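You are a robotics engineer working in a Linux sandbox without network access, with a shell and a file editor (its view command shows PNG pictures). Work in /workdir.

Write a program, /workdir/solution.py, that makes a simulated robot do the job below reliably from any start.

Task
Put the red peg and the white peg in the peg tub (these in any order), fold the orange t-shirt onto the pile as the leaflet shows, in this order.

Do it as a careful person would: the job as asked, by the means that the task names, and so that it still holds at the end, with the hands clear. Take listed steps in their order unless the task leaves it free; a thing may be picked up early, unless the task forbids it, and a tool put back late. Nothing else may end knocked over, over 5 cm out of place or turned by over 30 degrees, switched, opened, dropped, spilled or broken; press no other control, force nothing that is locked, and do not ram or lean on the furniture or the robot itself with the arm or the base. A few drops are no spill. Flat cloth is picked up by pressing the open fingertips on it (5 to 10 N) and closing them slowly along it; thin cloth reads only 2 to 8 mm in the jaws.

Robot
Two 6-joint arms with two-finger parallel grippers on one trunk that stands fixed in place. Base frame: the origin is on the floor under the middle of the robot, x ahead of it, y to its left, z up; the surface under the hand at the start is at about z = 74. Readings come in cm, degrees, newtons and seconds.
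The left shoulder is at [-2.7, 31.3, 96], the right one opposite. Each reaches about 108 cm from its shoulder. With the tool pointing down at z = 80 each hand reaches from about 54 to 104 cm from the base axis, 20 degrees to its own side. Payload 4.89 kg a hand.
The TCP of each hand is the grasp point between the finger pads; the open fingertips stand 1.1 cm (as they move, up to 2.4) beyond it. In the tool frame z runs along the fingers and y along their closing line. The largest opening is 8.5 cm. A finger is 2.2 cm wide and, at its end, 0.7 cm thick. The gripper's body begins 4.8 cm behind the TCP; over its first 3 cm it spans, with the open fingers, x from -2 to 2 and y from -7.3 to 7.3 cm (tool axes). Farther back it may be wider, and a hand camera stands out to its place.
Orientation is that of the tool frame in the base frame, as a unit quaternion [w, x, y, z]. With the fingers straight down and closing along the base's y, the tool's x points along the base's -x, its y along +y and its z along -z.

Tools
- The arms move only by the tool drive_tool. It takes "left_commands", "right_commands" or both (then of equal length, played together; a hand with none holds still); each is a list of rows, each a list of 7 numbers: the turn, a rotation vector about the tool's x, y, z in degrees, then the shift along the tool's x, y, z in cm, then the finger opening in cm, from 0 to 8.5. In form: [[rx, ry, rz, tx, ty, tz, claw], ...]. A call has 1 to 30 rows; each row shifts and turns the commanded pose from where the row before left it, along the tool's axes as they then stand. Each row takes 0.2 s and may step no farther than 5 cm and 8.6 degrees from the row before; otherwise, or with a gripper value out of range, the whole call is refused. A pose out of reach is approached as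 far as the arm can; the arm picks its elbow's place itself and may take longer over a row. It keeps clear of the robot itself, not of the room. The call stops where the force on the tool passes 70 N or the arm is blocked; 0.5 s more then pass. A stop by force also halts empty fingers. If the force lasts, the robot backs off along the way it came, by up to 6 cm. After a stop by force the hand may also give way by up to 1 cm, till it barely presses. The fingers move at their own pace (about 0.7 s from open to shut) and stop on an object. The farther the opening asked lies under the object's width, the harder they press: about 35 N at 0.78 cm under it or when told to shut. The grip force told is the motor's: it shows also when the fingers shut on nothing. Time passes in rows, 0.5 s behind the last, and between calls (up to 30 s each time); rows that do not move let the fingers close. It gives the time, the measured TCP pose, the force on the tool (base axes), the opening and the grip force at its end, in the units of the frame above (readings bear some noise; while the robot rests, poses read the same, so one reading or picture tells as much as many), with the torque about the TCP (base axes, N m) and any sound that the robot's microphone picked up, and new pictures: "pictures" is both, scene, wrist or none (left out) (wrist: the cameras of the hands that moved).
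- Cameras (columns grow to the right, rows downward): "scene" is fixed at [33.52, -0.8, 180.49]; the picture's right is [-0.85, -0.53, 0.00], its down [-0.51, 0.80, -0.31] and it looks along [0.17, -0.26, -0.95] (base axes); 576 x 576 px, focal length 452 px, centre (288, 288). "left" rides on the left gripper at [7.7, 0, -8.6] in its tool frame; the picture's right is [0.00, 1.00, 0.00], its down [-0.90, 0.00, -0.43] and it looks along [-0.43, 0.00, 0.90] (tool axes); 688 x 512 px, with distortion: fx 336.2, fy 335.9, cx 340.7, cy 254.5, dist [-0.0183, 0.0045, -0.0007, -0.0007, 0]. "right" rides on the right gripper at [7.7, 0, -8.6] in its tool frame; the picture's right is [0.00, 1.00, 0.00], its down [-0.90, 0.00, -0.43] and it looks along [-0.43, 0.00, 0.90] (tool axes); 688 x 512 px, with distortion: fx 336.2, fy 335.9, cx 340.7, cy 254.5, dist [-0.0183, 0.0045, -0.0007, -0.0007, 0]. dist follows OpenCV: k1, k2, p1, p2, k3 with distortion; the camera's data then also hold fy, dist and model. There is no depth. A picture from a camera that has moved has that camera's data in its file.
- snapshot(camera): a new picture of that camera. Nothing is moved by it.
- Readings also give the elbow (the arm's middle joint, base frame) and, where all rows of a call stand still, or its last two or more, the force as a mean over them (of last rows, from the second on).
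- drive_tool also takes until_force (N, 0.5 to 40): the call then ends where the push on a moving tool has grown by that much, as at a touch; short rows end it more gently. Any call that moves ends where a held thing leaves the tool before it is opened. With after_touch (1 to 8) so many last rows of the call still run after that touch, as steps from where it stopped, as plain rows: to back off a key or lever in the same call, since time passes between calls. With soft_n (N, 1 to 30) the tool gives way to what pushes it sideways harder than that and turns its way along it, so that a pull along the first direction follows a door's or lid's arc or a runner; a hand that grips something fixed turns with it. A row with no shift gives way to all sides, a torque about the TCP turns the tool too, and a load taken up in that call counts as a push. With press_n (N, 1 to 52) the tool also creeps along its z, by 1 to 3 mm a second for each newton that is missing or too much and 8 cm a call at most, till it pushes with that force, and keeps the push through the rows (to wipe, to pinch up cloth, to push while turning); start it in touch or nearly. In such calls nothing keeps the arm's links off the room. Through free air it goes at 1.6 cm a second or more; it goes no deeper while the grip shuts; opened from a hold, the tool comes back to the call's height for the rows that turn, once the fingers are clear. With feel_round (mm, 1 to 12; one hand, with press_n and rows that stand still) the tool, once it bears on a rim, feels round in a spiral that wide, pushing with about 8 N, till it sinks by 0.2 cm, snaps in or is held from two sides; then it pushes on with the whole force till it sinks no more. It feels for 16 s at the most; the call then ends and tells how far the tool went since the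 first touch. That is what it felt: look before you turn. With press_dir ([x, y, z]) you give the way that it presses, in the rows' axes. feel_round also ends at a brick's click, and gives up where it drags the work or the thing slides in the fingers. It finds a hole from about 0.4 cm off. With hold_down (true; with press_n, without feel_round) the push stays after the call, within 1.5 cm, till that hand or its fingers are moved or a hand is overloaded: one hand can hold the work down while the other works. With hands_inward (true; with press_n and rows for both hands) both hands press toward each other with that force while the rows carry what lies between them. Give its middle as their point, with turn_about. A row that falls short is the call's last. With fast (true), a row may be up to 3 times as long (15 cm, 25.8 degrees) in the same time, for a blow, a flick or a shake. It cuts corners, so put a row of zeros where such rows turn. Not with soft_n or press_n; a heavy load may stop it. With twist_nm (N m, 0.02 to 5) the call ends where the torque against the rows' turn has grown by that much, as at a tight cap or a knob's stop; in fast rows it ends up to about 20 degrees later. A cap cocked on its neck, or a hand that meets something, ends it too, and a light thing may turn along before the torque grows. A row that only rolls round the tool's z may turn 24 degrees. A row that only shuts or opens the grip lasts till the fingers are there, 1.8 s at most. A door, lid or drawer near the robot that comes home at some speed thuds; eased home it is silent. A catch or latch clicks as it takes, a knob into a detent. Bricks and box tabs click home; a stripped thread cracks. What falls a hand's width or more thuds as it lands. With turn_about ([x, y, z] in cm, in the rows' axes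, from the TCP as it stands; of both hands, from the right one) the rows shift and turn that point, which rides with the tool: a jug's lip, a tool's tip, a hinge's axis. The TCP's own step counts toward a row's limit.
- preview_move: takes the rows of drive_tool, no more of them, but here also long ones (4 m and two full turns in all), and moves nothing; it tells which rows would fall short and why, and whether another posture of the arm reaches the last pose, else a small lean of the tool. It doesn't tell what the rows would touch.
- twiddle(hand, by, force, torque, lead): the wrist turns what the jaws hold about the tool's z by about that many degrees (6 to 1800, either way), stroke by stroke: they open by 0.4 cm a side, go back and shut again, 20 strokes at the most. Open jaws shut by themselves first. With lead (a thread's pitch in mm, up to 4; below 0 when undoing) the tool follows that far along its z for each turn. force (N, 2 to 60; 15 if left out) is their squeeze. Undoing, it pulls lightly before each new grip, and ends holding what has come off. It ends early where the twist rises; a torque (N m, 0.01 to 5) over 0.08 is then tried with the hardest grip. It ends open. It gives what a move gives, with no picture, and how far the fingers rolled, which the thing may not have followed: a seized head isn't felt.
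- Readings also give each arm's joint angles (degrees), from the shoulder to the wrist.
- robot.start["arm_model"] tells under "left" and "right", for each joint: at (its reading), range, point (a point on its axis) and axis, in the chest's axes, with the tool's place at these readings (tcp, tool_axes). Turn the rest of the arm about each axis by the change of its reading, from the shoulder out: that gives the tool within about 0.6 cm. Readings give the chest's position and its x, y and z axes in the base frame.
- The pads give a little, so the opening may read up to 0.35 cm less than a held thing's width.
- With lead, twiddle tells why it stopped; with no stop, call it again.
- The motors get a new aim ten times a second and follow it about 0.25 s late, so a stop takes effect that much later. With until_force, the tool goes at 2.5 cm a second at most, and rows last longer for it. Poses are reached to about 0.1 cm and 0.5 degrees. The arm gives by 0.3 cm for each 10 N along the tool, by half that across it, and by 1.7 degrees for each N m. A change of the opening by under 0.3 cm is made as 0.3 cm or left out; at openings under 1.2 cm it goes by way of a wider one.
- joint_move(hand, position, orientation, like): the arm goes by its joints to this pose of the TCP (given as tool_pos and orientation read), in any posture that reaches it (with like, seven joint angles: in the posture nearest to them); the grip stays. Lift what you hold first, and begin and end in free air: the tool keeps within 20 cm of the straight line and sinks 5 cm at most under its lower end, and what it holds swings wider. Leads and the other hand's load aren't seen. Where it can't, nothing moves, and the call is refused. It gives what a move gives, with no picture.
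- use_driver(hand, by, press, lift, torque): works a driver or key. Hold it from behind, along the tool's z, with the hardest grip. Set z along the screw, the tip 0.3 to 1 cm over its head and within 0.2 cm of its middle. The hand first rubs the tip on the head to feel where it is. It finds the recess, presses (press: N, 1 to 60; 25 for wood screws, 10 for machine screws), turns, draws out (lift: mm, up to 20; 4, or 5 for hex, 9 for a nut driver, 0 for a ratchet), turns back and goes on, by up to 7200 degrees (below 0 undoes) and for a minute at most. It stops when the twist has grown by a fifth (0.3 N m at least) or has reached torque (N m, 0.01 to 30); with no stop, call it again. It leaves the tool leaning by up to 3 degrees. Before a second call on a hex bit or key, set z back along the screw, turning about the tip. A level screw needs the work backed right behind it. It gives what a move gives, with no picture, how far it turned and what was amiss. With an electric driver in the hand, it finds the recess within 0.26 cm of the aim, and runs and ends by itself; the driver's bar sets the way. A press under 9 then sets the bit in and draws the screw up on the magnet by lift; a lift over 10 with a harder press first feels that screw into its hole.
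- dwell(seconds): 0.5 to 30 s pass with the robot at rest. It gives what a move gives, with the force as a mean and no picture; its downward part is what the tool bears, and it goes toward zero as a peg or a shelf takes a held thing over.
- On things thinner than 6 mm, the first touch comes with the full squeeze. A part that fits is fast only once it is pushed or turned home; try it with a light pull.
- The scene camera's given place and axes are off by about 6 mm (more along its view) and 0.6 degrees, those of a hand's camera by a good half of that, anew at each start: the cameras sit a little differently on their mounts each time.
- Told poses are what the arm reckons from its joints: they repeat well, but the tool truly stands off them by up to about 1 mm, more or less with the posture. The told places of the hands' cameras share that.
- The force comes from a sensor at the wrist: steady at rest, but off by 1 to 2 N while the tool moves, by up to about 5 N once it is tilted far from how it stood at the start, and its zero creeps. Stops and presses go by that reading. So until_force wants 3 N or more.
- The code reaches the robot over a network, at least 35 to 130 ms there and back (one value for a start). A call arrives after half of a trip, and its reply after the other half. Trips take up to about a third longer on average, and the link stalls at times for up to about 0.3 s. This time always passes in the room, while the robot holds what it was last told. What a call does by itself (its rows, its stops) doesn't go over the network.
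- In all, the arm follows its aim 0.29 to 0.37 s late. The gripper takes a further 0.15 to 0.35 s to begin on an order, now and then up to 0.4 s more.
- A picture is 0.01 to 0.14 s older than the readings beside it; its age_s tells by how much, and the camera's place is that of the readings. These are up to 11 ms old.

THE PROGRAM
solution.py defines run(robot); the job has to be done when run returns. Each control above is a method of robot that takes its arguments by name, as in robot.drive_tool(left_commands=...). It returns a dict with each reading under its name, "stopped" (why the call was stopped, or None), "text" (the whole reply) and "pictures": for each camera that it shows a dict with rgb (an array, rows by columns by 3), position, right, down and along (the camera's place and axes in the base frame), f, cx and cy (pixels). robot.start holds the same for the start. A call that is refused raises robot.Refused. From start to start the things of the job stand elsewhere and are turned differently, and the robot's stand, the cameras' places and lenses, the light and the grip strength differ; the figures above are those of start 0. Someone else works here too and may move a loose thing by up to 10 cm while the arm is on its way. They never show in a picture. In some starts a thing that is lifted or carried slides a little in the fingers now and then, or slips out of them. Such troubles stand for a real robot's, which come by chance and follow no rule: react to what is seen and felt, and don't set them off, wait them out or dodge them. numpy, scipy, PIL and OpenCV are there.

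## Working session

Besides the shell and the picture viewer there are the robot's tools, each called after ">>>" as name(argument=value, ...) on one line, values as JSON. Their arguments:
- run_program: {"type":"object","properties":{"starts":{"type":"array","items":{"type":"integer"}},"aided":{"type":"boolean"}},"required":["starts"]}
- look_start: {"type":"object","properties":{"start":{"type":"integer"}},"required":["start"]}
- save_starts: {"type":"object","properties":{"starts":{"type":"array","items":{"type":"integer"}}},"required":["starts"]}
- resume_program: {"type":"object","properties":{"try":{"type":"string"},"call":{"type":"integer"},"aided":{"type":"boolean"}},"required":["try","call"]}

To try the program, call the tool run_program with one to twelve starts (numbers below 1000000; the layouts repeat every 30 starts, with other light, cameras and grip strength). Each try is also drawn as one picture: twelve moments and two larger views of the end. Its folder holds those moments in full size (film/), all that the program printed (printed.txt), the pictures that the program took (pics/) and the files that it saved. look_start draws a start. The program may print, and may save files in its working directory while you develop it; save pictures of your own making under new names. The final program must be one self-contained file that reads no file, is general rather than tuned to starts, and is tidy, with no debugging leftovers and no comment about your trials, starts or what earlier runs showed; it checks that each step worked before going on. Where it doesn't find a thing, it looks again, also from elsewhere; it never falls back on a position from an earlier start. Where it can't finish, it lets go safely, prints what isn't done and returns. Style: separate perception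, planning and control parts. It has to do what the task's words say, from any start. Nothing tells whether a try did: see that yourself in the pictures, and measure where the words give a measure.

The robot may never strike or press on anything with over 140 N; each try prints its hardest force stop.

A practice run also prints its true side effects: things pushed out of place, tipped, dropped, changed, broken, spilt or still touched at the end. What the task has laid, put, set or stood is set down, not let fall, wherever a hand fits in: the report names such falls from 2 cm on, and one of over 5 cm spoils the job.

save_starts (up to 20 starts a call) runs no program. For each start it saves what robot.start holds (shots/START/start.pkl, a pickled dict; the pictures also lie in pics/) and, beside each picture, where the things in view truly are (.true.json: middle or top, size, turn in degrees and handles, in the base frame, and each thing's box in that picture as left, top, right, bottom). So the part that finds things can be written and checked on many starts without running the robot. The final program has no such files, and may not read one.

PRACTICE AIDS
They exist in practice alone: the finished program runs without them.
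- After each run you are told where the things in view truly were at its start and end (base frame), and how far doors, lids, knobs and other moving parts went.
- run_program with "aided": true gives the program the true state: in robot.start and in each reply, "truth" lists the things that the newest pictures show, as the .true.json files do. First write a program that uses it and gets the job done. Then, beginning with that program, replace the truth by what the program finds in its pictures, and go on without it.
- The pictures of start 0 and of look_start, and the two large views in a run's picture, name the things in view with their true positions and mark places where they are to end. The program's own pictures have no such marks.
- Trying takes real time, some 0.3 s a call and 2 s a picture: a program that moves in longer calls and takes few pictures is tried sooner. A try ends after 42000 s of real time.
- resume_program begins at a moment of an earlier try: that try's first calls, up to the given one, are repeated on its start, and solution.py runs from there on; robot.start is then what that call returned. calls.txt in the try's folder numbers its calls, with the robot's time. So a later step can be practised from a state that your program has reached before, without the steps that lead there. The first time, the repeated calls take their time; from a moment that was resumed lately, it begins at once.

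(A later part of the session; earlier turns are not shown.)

View /tmp/s.png

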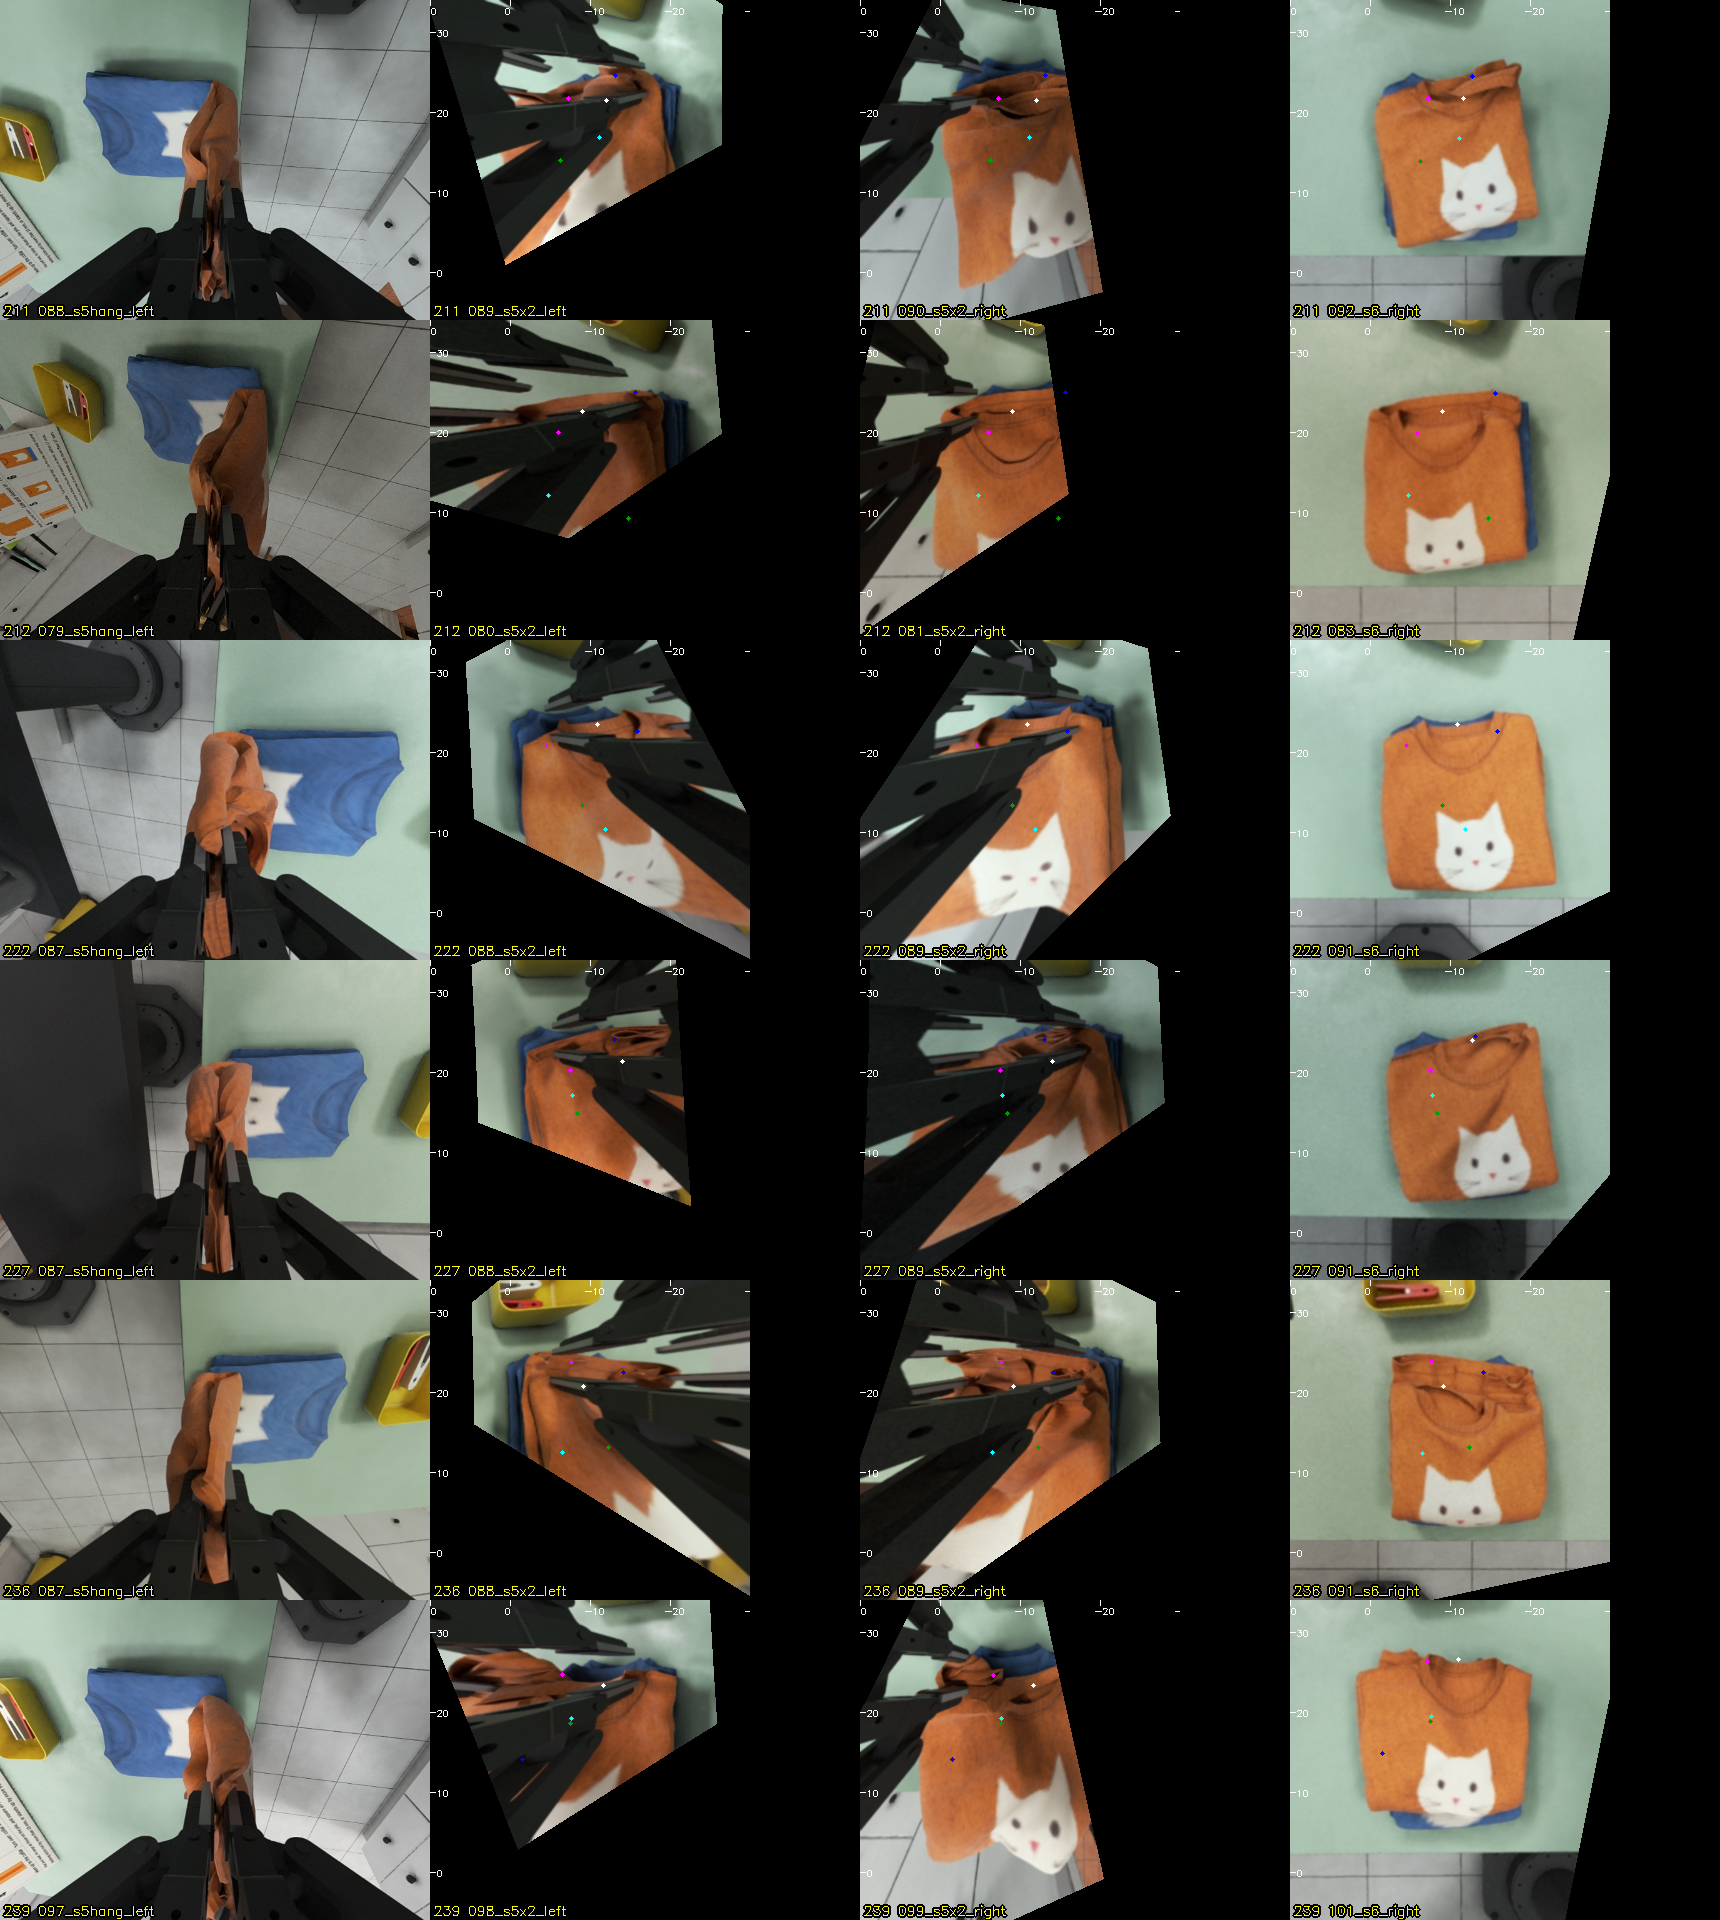

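```bash
cd /workdir; wc -l src/*.py dev/*.py; cat src/10_geometry.py src/20_perception.py
```

```text
   181 src/10_geometry.py
   338 src/20_perception.py
   263 src/30_routes.py
   286 src/35_moves.py
   140 src/40_control.py
   393 src/50_job.py
    35 dev/arm.py
   115 dev/base.py
    18 dev/carry.py
    37 dev/chain.py
    35 dev/chain2.py
    26 dev/col.py
    15 dev/e1.py
    39 dev/e2.py
    65 dev/e3.py
    18 dev/e4.py
   196 dev/e5.py
    13 dev/e6.py
     6 dev/ed.py
   127 dev/instr.py
    36 dev/layouts.py
    53 dev/lib.py
    25 dev/mock0.py
    48 dev/mock1.py
    80 dev/mock2.py
    14 dev/ortho.py
    19 dev/sheet.py
    17 dev/t_layout.py
     1 dev/var.py
  2639 total
import re
from collections import namedtuple
from dataclasses import dataclass, replace
from itertools import product

import cv2
import numpy as np
from scipy.ndimage import convolve1d
from scipy.spatial.distance import cdist
from scipy.spatial.transform import Rotation

# Lengths are in cm and angles in degrees. Work is planned in the table's frame:
# a runs inward from its near edge, b to the left, h up from its top.

HANDS = ('left', 'right')
SIDE = {'left': 1, 'right': -1}
TABLE_Z = 74.0
UP = np.array([0., 0., 1.])


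class Trouble(Exception):
    """A step could not be planned or did not work."""


# ---------------------------------------------------------------- geometry

def unit(v):
    v = np.asarray(v, float)
    return v / np.linalg.norm(v, axis=-1, keepdims=True)


def heading(v):
    return float(np.degrees(np.arctan2(v[1], v[0])))


def towards(angle):
    return np.array([np.cos(np.radians(angle)), np.sin(np.radians(angle))])


def wrap(angle, period=360):
    return (angle + period / 2) % period - period / 2


@dataclass
class Frame:
    """A level frame: its origin and the heading of its first axis."""
    origin: np.ndarray
    angle: float

    @property
    def axes(self):
        return np.array([towards(self.angle), towards(self.angle + 90)])

    def local(self, points):
        return (np.asarray(points, float) - self.origin) @ self.axes.T

    def outer(self, points):
        return self.origin + np.asarray(points, float) @ self.axes

    def moved(self, shift):
        return Frame(self.origin + shift, self.angle)

    def direction(self, v):
        """A direction of the robot's base frame in this frame."""
        return np.append(self.axes @ np.asarray(v[:2], float), v[2])

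    def place(self, p):
        """A point of the robot's base frame in this frame, with its height over the table."""
        return np.append(self.local(p[:2]), p[2] - TABLE_Z)


@dataclass
class Box:
    """Something that stands on the table: its middle and heading, half its length and width, its height."""
    frame: Frame
    half: np.ndarray
    height: float

    @property
    def corners(self):
        return self.frame.outer(np.array([[1, 1], [1, -1], [-1, -1], [-1, 1]]) * self.half)

    def distance(self, points):
        return np.linalg.norm(np.maximum(0, np.abs(self.frame.local(points)) - self.half), axis=-1)


# ---------------------------------------------------------------- arm model
# A spot is [a, b, h, yaw, lean_a, lean_b]: where the fingertips are, the heading of the
# tool's -x (its camera is behind) and the way and angle by which the fingers lean.

FINGER_TIP = 2.4
FINGER_HALF_WIDTH = 1.1
HAND_CAMERA = np.array([7.7, 0., -8.6])
UPPER_ARM, FOREARM, WRIST_SIDE, WRIST_LINK, TOOL_LENGTH = 42.5, 39.2, 13.4, 10.0, 24.2
LONGEST, SHORTEST, MOST_ROLL, MOST_RISE = 80.8, 20.0, 163.0, 120.0
EASY_SPAN, FAST_SPAN = 78.0, 73.0
TRUNK_FRONT, TRUNK_TOP = 18.0, 11.0
# Spheres that cover the gripper: centre in tool axes, and radius.
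TOOL_SPHERES = np.array([[0, 0, -26, 4.6], [0, 0, -20, 4.3], [0, 0, -15, 4.3], [0, 0, -10.5, 4.2],
                         [7.3, 0, -10, 2.9], [0, 4.4, -6, 2.2], [0, -4.4, -6, 2.2], [0, 0, -6, 2.2],
                         [0, 0, -2, 2.0], [0, 0, 1, 2.0]])
UPPER_SPHERES, FINGER_SPHERES = 13, 2


def tool_poses(spots):
    """TCP positions and orientations of spots."""
    spots = np.atleast_2d(spots)
    yaw = np.radians(spots[:, 3])
    c, s, o = np.cos(yaw), np.sin(yaw), np.zeros(len(spots))
    down = np.array([[-c, -s, o], [-s, c, o], [o, o, o - 1]]).transpose(2, 0, 1)
    lean = Rotation.from_rotvec(np.stack([spots[:, 5], -spots[:, 4], o], 1), degrees=True)
    turn = lean.as_matrix() @ down
    clear = FINGER_HALF_WIDTH * np.abs(turn[:, 2, :1])
    return spots[:, :3] - FINGER_TIP * turn[:, :, 2] + clear * UP, turn


def spot_of(position, turn, yaw_near):
    """The spot of a TCP pose, with the yaw that is nearest to yaw_near."""
    along = turn[:, 2]
    level = np.hypot(*along[:2])
    lean = along[:2] / max(level, 1e-9) * np.degrees(np.arctan2(level, -along[2]))
    upright = Rotation.from_rotvec([-lean[1], lean[0], 0], degrees=True).as_matrix() @ turn
    yaw = yaw_near + wrap(heading(-upright[:, 0]) - yaw_near)
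    tip = position + FINGER_TIP * along - FINGER_HALF_WIDTH * abs(turn[2, 0]) * UP
    return np.array([*tip, yaw, *lean])


class Arm:
    """Reach and bulk of one arm, in the given frame."""

    def __init__(self, hand, frame):
        self.side = SIDE[hand]
        self.frame = frame
        self.base = frame.place([6.0, 42.0 * self.side, 96.0])
        self.ahead = -frame.angle

    def bearing(self, point):
        return self.ahead + wrap(heading(np.asarray(point[:2]) - self.base[:2]) - self.ahead)

    def distance(self, point):
        return float(np.linalg.norm(np.asarray(point[:2]) - self.base[:2]))

    def rest(self, outward):
        bearing = self.ahead + outward * self.side
        return np.array([*(self.base[:2] + 52 * towards(bearing)), 38, bearing, 0, 0])

    def posture(self, spots, easy=EASY_SPAN):
        """For each spot: how hard it is on the arm (inf if out of reach), and spheres over the arm."""
        spots = np.atleast_2d(spots)
        tcp, turn = tool_poses(spots)
        wrist3 = tcp - TOOL_LENGTH * turn[:, :, 2]
        out = wrist3 - self.base
        radius = np.hypot(out[:, 0], out[:, 1])
        swing = np.arctan2(out[:, 1], out[:, 0]) + self.side * np.arcsin(np.minimum(1, WRIST_SIDE / radius))
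        forward = np.stack([np.cos(swing), np.sin(swing), 0 * swing], 1)
        left = np.cross(UP, forward)
        wrist2 = wrist3 - WRIST_LINK * unit(np.cross(turn[:, :, 2], left))
        wrist1 = wrist2 + self.side * WRIST_SIDE * left
        span = np.linalg.norm(wrist1 - self.base, axis=1)
        rise = np.arctan2(wrist1[:, 2] - self.base[2], ((wrist1 - self.base) * forward).sum(1)) + np.arccos(
            np.clip((UPPER_ARM ** 2 + span ** 2 - FOREARM ** 2) / (2 * UPPER_ARM * span), -1, 1))
        elbow = self.base + UPPER_ARM * (forward * np.cos(rise)[:, None] + UP * np.sin(rise)[:, None])
        link = (wrist3 - wrist2) / WRIST_LINK
        roll = np.degrees(np.arctan2((turn[:, :, 0] * np.cross(turn[:, :, 2], link)).sum(1),
                                     -(turn[:, :, 0] * link).sum(1)))
        wound = spots[:, 3] - self.ahead - wrap(np.degrees(swing) - self.ahead)
        fine = ((span < LONGEST) & (span > SHORTEST) & (radius > 22) & (rise < np.radians(MOST_RISE))
                & (np.abs(roll) < MOST_ROLL) & (np.abs(wound) < 215) & ((np.abs(wound) < 120) | (wound * roll > 0)))
        strain = (np.maximum(0, span - easy) / 1.5) ** 2 + (np.maximum(0, 28 - np.minimum(span, radius)) / 5) ** 2

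        inner = -self.side * 13.8 * left
        links = [(self.base + inner, self.base + 0 * inner, 2, 10.5), (self.base + inner, elbow + inner, 4, 7.5),
                 (elbow, wrist1, 7, 4.4), (wrist1, wrist2, 3, 4.6), (wrist2, (wrist2 + wrist3) / 2, 2, 4.6)]
        centres = [p + (q - p) * t for p, q, count, _ in links for t in np.linspace(0, 1, count)]
        centres += [tcp + turn @ sphere[:3] for sphere in TOOL_SPHERES]
        centres = np.stack(centres, 1)
        radii = np.array([size for _, _, count, size in links for _ in range(count)] + list(TOOL_SPHERES[:, 3]))
        off_trunk = np.hypot(np.maximum(0, self.frame.outer(centres[:, :, :2])[:, :, 0] - TRUNK_FRONT),
                             np.maximum(0, centres[:, :, 2] - TRUNK_TOP))
        fine &= (off_trunk > radii)[:, UPPER_SPHERES:].all(1)
        return np.where(fine, strain, np.inf), centres, radii


# ---------------------------------------------------------------- perception: maps and masks

PIXEL = 0.2
FINGER_ROW = 298
# Ranges of hue, and the least saturation and brightness.
Colour = namedtuple('Colour', 'low high saturation brightness')
ORANGE, YELLOW = Colour(10, 43, 0.40, 0.12), Colour(39, 70, 0.42, 0.2)
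BLUE, RED = Colour(204, 232, 0.30, 0.08), Colour(-22, 9, 0.42, 0.15)


def disc(radius):
    size = 2 * int(round(radius / PIXEL)) + 1
    return cv2.getStructuringElement(cv2.MORPH_ELLIPSE, (size, size))


def morph(mask, how, radius):
    return cv2.morphologyEx(mask.astype(np.uint8), how, disc(radius)) > 0


def filled(mask):
    outlines = cv2.findContours(mask.astype(np.uint8), cv2.RETR_EXTERNAL, cv2.CHAIN_APPROX_NONE)[0]
    return cv2.drawContours(np.zeros(mask.shape, np.uint8), outlines, -1, 1, -1) > 0


def area(mask):
    return np.count_nonzero(mask) * PIXEL ** 2


def hull(points):
    return cv2.convexHull(np.float32(points))[:, 0].astype(float)


class TopView:
    """A picture redrawn as a map of the level plane at some height over the table."""

    def __init__(self, picture, centre, half, height):
        steps = np.arange(half, -half, -PIXEL)
        self.grid = np.stack(np.meshgrid(centre[0] + steps, centre[1] + steps, indexing='ij'), -1)
        rays = np.dstack([self.grid, np.full(self.grid.shape[:2], height)]) - picture['position']
        depth = np.maximum(rays @ picture['along'], 1e-3)
        x, y = rays @ picture['right'] / depth, rays @ picture['down'] / depth
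        k1, k2, p1, p2, k3 = picture.get('dist', (0,) * 5)
        r2 = np.minimum(x * x + y * y, 4)
        gain = 1 + r2 * (k1 + r2 * (k2 + r2 * k3))
        column = picture['cx'] + picture['f'] * (x * gain + 2 * p1 * x * y + p2 * (r2 + 2 * x * x))
        row = picture['cy'] + picture.get('fy', picture['f']) * (y * gain + p1 * (r2 + 2 * y * y) + 2 * p2 * x * y)
        rows, columns = picture['rgb'].shape[:2]
        self.seen = ((r2 < 4) & (column >= 0) & (column <= columns - 1) & (row >= 0)
                     & (row <= (FINGER_ROW if picture['on_hand'] else rows - 1)))
        rgb = cv2.remap(picture['rgb'], np.float32(column), np.float32(row), cv2.INTER_LINEAR,
                        borderMode=cv2.BORDER_REPLICATE)
        self.rgb = cv2.GaussianBlur(np.float32(rgb) / 255, (0, 0), 0.7)
        self.hue, self.saturation, self.brightness = cv2.split(cv2.cvtColor(self.rgb, cv2.COLOR_RGB2HSV))

    def shows(self, colour):
        return (self.seen & ((self.hue - colour.low) % 360 < colour.high - colour.low)
                & (self.saturation > colour.saturation) & (self.brightness > colour.brightness))

    def shirt_colour(self):
        """The shirt's orange in this picture: the brighter that is, the nearer it comes to the tub's yellow."""
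        mask = self.patch(ORANGE, 120)
        hue = 0 if mask is None else np.median(self.hue[mask & self.shows(ORANGE)])
        return ORANGE._replace(high=max(36, hue + 8))

    def white_marks(self):
        """From 0 to 1: how much paler each point is than what lies round it."""
        pale = np.uint8(255 * self.rgb.min(-1))
        ground = cv2.medianBlur(pale, len(disc(3.2)))
        return np.clip((np.float32(pale) - ground) / (0.2 * np.percentile(pale[self.seen], 98) + 1), 0, 1)

    def patch(self, colour, least):
        """The mask of a patch of a colour with its holes filled: a large one near the middle of the map.
        None if there is none of at least so many square cm."""
        mask = filled(morph(morph(self.shows(colour), cv2.MORPH_CLOSE, 0.4), cv2.MORPH_OPEN, 0.4))
        _, labels, stats, middles = cv2.connectedComponentsWithStats(mask.astype(np.uint8))
        areas = stats[1:, cv2.CC_STAT_AREA] * PIXEL ** 2
        off = np.linalg.norm(middles[1:] - len(mask) / 2, axis=1) / len(mask)
        merit = np.where(areas >= least, np.minimum(areas, 4 * least) / (1 + (4 * off) ** 2), 0)
        return labels == 1 + merit.argmax() if merit.any() else None

    def whole(self, mask):
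        """Whether a thing lies all within what the picture shows."""
        unseen = ~self.seen
        unseen[[0, -1]] = unseen[:, [0, -1]] = True
        return not (morph(mask, cv2.MORPH_DILATE, 0.4) & unseen).any()

    def match(self, evidence, outline, angles, reach):
        """The frame, within reach of the map's middle, in which an outline best holds the evidence
        and has none round about it; and how well it does so, from 0 to 1."""
        size = int((np.linalg.norm(outline, axis=1).max() + 1.2) / PIXEL)
        seen = np.float32(self.seen)
        evidence = np.float32(evidence) * seen
        allowed = np.linalg.norm(self.grid - self.grid.mean((0, 1)), axis=-1) < reach
        best = (None, -1.0)
        for angle in angles:
            corners = (size - Frame(0, angle).outer(outline) / PIXEL)[:, ::-1]
            inside = cv2.fillPoly(np.zeros((2 * size + 1,) * 2, np.uint8), [np.int32(corners * 16)], 1, shift=4)
            round_about = morph(inside, cv2.MORPH_DILATE, 1.0) & ~morph(inside, cv2.MORPH_DILATE, 0.2)
            means = []
            for zone in np.float32([inside, round_about]):
                total, shown = (cv2.filter2D(image, -1, zone / zone.sum(), borderType=cv2.BORDER_CONSTANT)[allowed]
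                                for image in (evidence, seen))
                means.append(total / np.maximum(shown, max(0.1, 0.6 * shown.max())))
            score = means[0] - means[1]
            if score.max() > best[1]:
                best = (Frame(self.grid[allowed][score.argmax()], float(angle)), float(score.max()))
        return best


# ---------------------------------------------------------------- perception: the things

PILE_HEIGHT, TUB_HEIGHT, TUB_FLOOR, PEG_HEIGHT = 4.2, 5.0, 0.4, 1.6
PEG_OUTLINE = np.array([(4.2, 0.3), (3.2, 0.65), (0, 0.75), (-4.2, 1.0), (-4.2, 0.65), (-0.8, 0.2), (-0.8, -0.2),
                        (-4.2, -0.65), (-4.2, -1.0), (0, -0.75), (3.2, -0.65), (4.2, -0.3)])


def find_layout(picture):
    """From the scene camera: the middles of the pile and of the heap, and a frame on the table's edge."""
    view = TopView(picture, (50, -10), 75, 3.0)
    masks = [view.patch(colour, 120) for colour in (BLUE, view.shirt_colour())]
    if any(mask is None for mask in masks):
        return None
    pile, heap = (view.grid[mask].mean(0) for mask in masks)
    frame = table_frame(picture, pile, round(heading(heap - pile)) - 90, 25, (9, 24))
    return frame and (pile, heap, frame)


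def table_frame(picture, pile, angle, spread, distances):
    """A frame on the table's near edge, at one of some distances in front of the pile:
    the sharpest straight step from the grey floor or the dark front to the top."""
    view = TopView(picture, Frame(pile, angle).outer([0, 15]), 48, 0.0)
    red, green, blue = cv2.split(view.rgb)
    greenness = (green - (red + blue) / 2) / (red + green + blue + 0.05)
    bare = view.seen & (np.abs(Frame(pile, angle).local(view.grid) - [15, 20]) < [16, 12]).all(-1)
    if not bare.any():
        return None
    likeness = np.clip(np.minimum(1 + (greenness - np.median(greenness[bare])) / 0.025,
                                  (green / np.median(green[bare]) - 0.5) / 0.25), 0, 1)
    likeness[~view.seen] = np.nan
    inward = np.arange(-distances[1] - 1, 1 - distances[0], PIXEL)
    band = np.stack(np.meshgrid(inward, np.arange(-18, 50, 0.5), indexing='ij'), -1)
    best = (0.35, None)
    for trial in angle + np.arange(-spread, spread + 0.1, 0.5):
        cells = np.float32(view.grid[0, 0] - Frame(pile, trial).outer(band)) / PIXEL
        strip = cv2.remap(likeness, cells[..., 1], cells[..., 0], cv2.INTER_NEAREST, borderValue=np.nan)
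        steps = convolve1d(strip, np.repeat([1, -1], 5) / 5, axis=0, mode='constant', cval=np.nan)
        score = np.nansum(steps, 1) / np.maximum(np.isfinite(steps).sum(1), 50)
        if score.max() > best[0]:
            best = (score.max(), Frame(Frame(pile, trial).outer([inward[score.argmax()] + PIXEL / 2, 10]), trial))
    return best[1]


def upright_box(points, angle, height):
    """The box round some points whose sides follow their outline, headed within 45 degrees of angle."""
    outline = hull(points)
    edges = np.roll(outline, -1, 0) - outline
    lengths, headings = np.linalg.norm(edges, axis=1), np.array([heading(edge) for edge in edges])
    angle += wrap(cv2.minAreaRect(np.float32(points))[2] - angle, 90)
    for _ in range(3):
        off = wrap(headings - angle, 90)
        angle += np.average(off, weights=lengths * (np.abs(off) < 8) + 1e-6)
    low, high = np.percentile(Frame(0, angle).local(points), [0.1, 99.9], axis=0)
    return Box(Frame(Frame(0, angle).outer((low + high) / 2), angle), (high - low) / 2 + PIXEL / 2, height)


def find_box(picture, near, colour, least, height):
    view = TopView(picture, near, 28, height)
    mask = view.patch(colour, least)
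    return upright_box(view.grid[mask], 0.0, height) if mask is not None and view.whole(mask) else None


def find_pile(picture, near):
    """The pile's box, with its rounded edges, which lie in shade."""
    pile = find_box(picture, near, BLUE, 150, PILE_HEIGHT)
    return pile and replace(pile, half=pile.half + [0.8, 0.55])


def find_tub(picture, near):
    """The tub's box, headed along its length."""
    tub = find_box(picture, near, YELLOW, 80, TUB_HEIGHT)
    if tub and tub.half[1] > tub.half[0]:
        return Box(Frame(tub.frame.origin, tub.frame.angle + 90), tub.half[::-1], tub.height)
    return tub


def tub_shift(picture, tub):
    """How far the tub stands from where it was, by a picture that shows a part of it."""
    view = TopView(picture, tub.frame.origin, 22, tub.height)
    mask = view.patch(YELLOW, 25)
    if mask is None:
        return None
    frame, score = view.match(mask, tub.frame.local(tub.corners), tub.frame.angle + np.arange(-45, 46, 5), 12)
    return frame.origin - tub.frame.origin if score > 0.6 else None


def find_peg(picture, colour, near, reach, floor, angles=range(0, 360, 8)):
    """The frame of a peg that lies on a level floor, within reach of a point."""
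    view = TopView(picture, near, reach + 6, floor + 0.8 * PEG_HEIGHT)
    if not view.seen.any():
        return None
    evidence = view.shows(RED) if colour == 'red' else view.white_marks() * (view.saturation < 0.4)
    frame, _ = view.match(evidence, PEG_OUTLINE, angles, reach)
    frame, score = view.match(evidence, PEG_OUTLINE, frame.angle + np.arange(-6, 7, 2), reach)
    return frame if score > 0.45 else None


def peg_in_tub(picture, colour, tub):
    view = TopView(picture, tub.frame.origin, 12, TUB_FLOOR + PEG_HEIGHT)
    white = view.seen & (view.saturation < 0.38) & (view.brightness > 0.25)
    inside = morph(filled(morph(view.shows(YELLOW), cv2.MORPH_CLOSE, 1.4)), cv2.MORPH_ERODE, 0.6)
    return area((view.shows(RED) if colour == 'red' else white) & inside) > 3.5


# ---------------------------------------------------------------- perception: the shirt

def find_shirt(picture, near, height):
    """The points that the shirt covers, if it is all in view."""
    view = TopView(picture, near, 38, height)
    mask = view.patch(view.shirt_colour(), 150)
    return view.grid[mask] if mask is not None and view.whole(mask) else None


def find_packet(picture, near, height):
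    """The points that the folded shirt covers, and whether its print shows."""
    view = TopView(picture, near, 38, height)
    mask = view.patch(view.shirt_colour(), 150)
    if mask is None or not view.whole(mask):
        return None
    mask = cv2.fillConvexPoly(np.zeros(mask.shape, np.uint8), cv2.convexHull(cv2.findNonZero(np.uint8(mask))), 1) > 0
    pale = morph(mask, cv2.MORPH_ERODE, 1.6) & (view.saturation < 0.3)
    return view.grid[mask], area(morph(pale, cv2.MORPH_OPEN, 0.6)) > 15


def common(points, others):
    return points[np.isin(points @ [1, 1j], others @ [1, 1j])]


def extreme(points, direction):
    """The middle of the few points that lie farthest in a direction."""
    along = points @ unit(direction)
    return points[along > along.max() - 0.25].mean(0)


def extents(points, axis, stations):
    """The least and the greatest other coordinate of the points at each station along an axis."""
    rows = [points[np.abs(points[:, axis] - station) < 0.3, 1 - axis] for station in stations]
    return np.array([(row.min(), row.max()) if len(row) else (np.nan, np.nan) for row in rows]).T


def straight_line(x, y):
    """The slope and offset of the line that most of the points follow."""
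    x, y = x[np.isfinite(y)], y[np.isfinite(y)]
    if len(x) < 8:
        raise Trouble('the shirt has no straight side')
    line = np.polyfit(x, y, 1)
    for scale in (1.0, 0.5, 0.3, 0.3):
        line = np.polyfit(x, y, 1, w=1 / (1 + ((y - np.polyval(line, x)) / scale) ** 2))
    return line


def sleeve_ends(points):
    """The two ends of a heap's longest diameter, the left one first."""
    outline = hull(points)
    gaps = cdist(outline, outline)
    return sorted(outline[list(np.unravel_index(gaps.argmax(), gaps.shape))], key=lambda p: -p[1])


class Outline:
    """The shirt seen from above, in a frame that runs from the middle of its near end along its middle line.
    Its sides are straight for so far from that end. With a guide, only one side is: the one that lies
    so far to the left of the middle line."""

    def __init__(self, points, angle, straight, guide=None):
        self.frame = Frame(points.mean(0), angle)
        for _ in range(4):
            local = self.frame.local(points)
            near = np.percentile(local[:, 0], 2) - 0.5
            stations = np.arange(near + 3, min(near + straight, local[:, 0].max() - 4), 0.5)
            right, left = extents(local, 0, stations)
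            middle = (left + right) / 2 if guide is None else (left if guide > 0 else right) - guide
            slope, offset = straight_line(stations, middle)
            self.frame = Frame(self.frame.outer([near, offset + slope * near]),
                               self.frame.angle + np.degrees(np.arctan(slope)))
        self.width = float(np.nanmedian(left - right))
        near_end = extents(self.frame.local(points), 1, np.arange(-7, 7.1, 0.5))[0]
        self.frame.origin = self.frame.outer([np.nanmedian(near_end), 0])
        self.points = self.frame.local(points)
        self.length = float(self.points[:, 0].max())
        self.middle = Frame(self.frame.outer([self.length / 2, 0]), self.frame.angle)

    def corner(self, side):
        """A corner of the near end: where its line meets that of the side."""
        edge = side * np.nanmedian(self.edge(side, np.arange(1.5, 4.6, 0.5)))
        return np.array([np.nanmedian(extents(self.points, 1, edge - side * np.arange(1, 3.1, 0.5))[0]), edge])

    def edge(self, side, stations):
        """How far a side lies from the middle line at some distances from the near end."""
        return side * extents(self.points, 0, stations)[int(side > 0)]

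    def collar_tips(self, side):
        """Two points of the far end, so far to the left and to the right of the collar's middle."""
        across = self.points[:, 1]
        tips = [extreme(self.points[np.abs(across - station) < 2.2], (1, 0)) for station in (side, -side)]
        middle = np.clip((tips[0][1] + tips[1][1]) / 2, -1.2, 1.2)
        return np.array([[tips[0][0], middle + side], [tips[1][0], middle - side]])

    def lies_open(self, slack):
        """Whether the body is spread with both shoulders out and its sides straight, whatever the sleeves do."""
        shoulders = extents(self.points, 1, np.array([-0.3, -0.2, 0.2, 0.3]) * self.width)[1]
        sides = extents(self.points, 0, np.arange(2, 0.6 * self.width))
        return bool(self.length > 1.3 * self.width - slack and shoulders.min() > 1.22 * self.width - 2 * slack
                    and np.abs(np.abs(sides) - self.width / 2).max() < 1.3 + slack)


def left_behind(picture, sweep, floor):
    """How many square cm of the shirt lie where a finger has swept. The frame is at the pinch and heads outward."""
    view = TopView(dict(picture, on_hand=False), sweep.origin, 9, floor + 0.1)
    swept = (np.abs(sweep.local(view.grid) - [4.8, 0]) < [2.4, 3.0]).all(-1)
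    return area(morph(view.shows(ORANGE), cv2.MORPH_OPEN, 0.2) & swept)


def collar_shift(pictures, collar):
    """How far the collar end of the shirt lies from a frame on its tips, by pictures taken while the hem is held up.
    None if they don't show it."""
    views = [TopView(dict(picture, on_hand=False), collar.outer([-4, 0]), 20, 0.6) for picture in pictures]
    shown = [view.shows(view.shirt_colour()) for view in views]
    local = collar.local(views[0].grid)
    mask = morph(np.any(shown, 0), cv2.MORPH_OPEN, 0.4) & (np.abs(local + [3, 0]) < [9, 17]).all(-1)
    if area(mask) < 80:
        return None
    points = local[mask]
    right, left = extents(points, 0, points[:, 0].max() - np.arange(5, 8.1, 0.5))
    middle = np.nanmedian(left + right) / 2
    tips = [points[side * (points[:, 1] - middle) > 2, 0].max(initial=-np.inf) for side in (1, -1)]
    shift = np.array([np.mean(tips), middle])
    return shift @ collar.axes if abs(tips[0] - tips[1]) < 3.5 and np.abs(shift).max() < 5 else None
```

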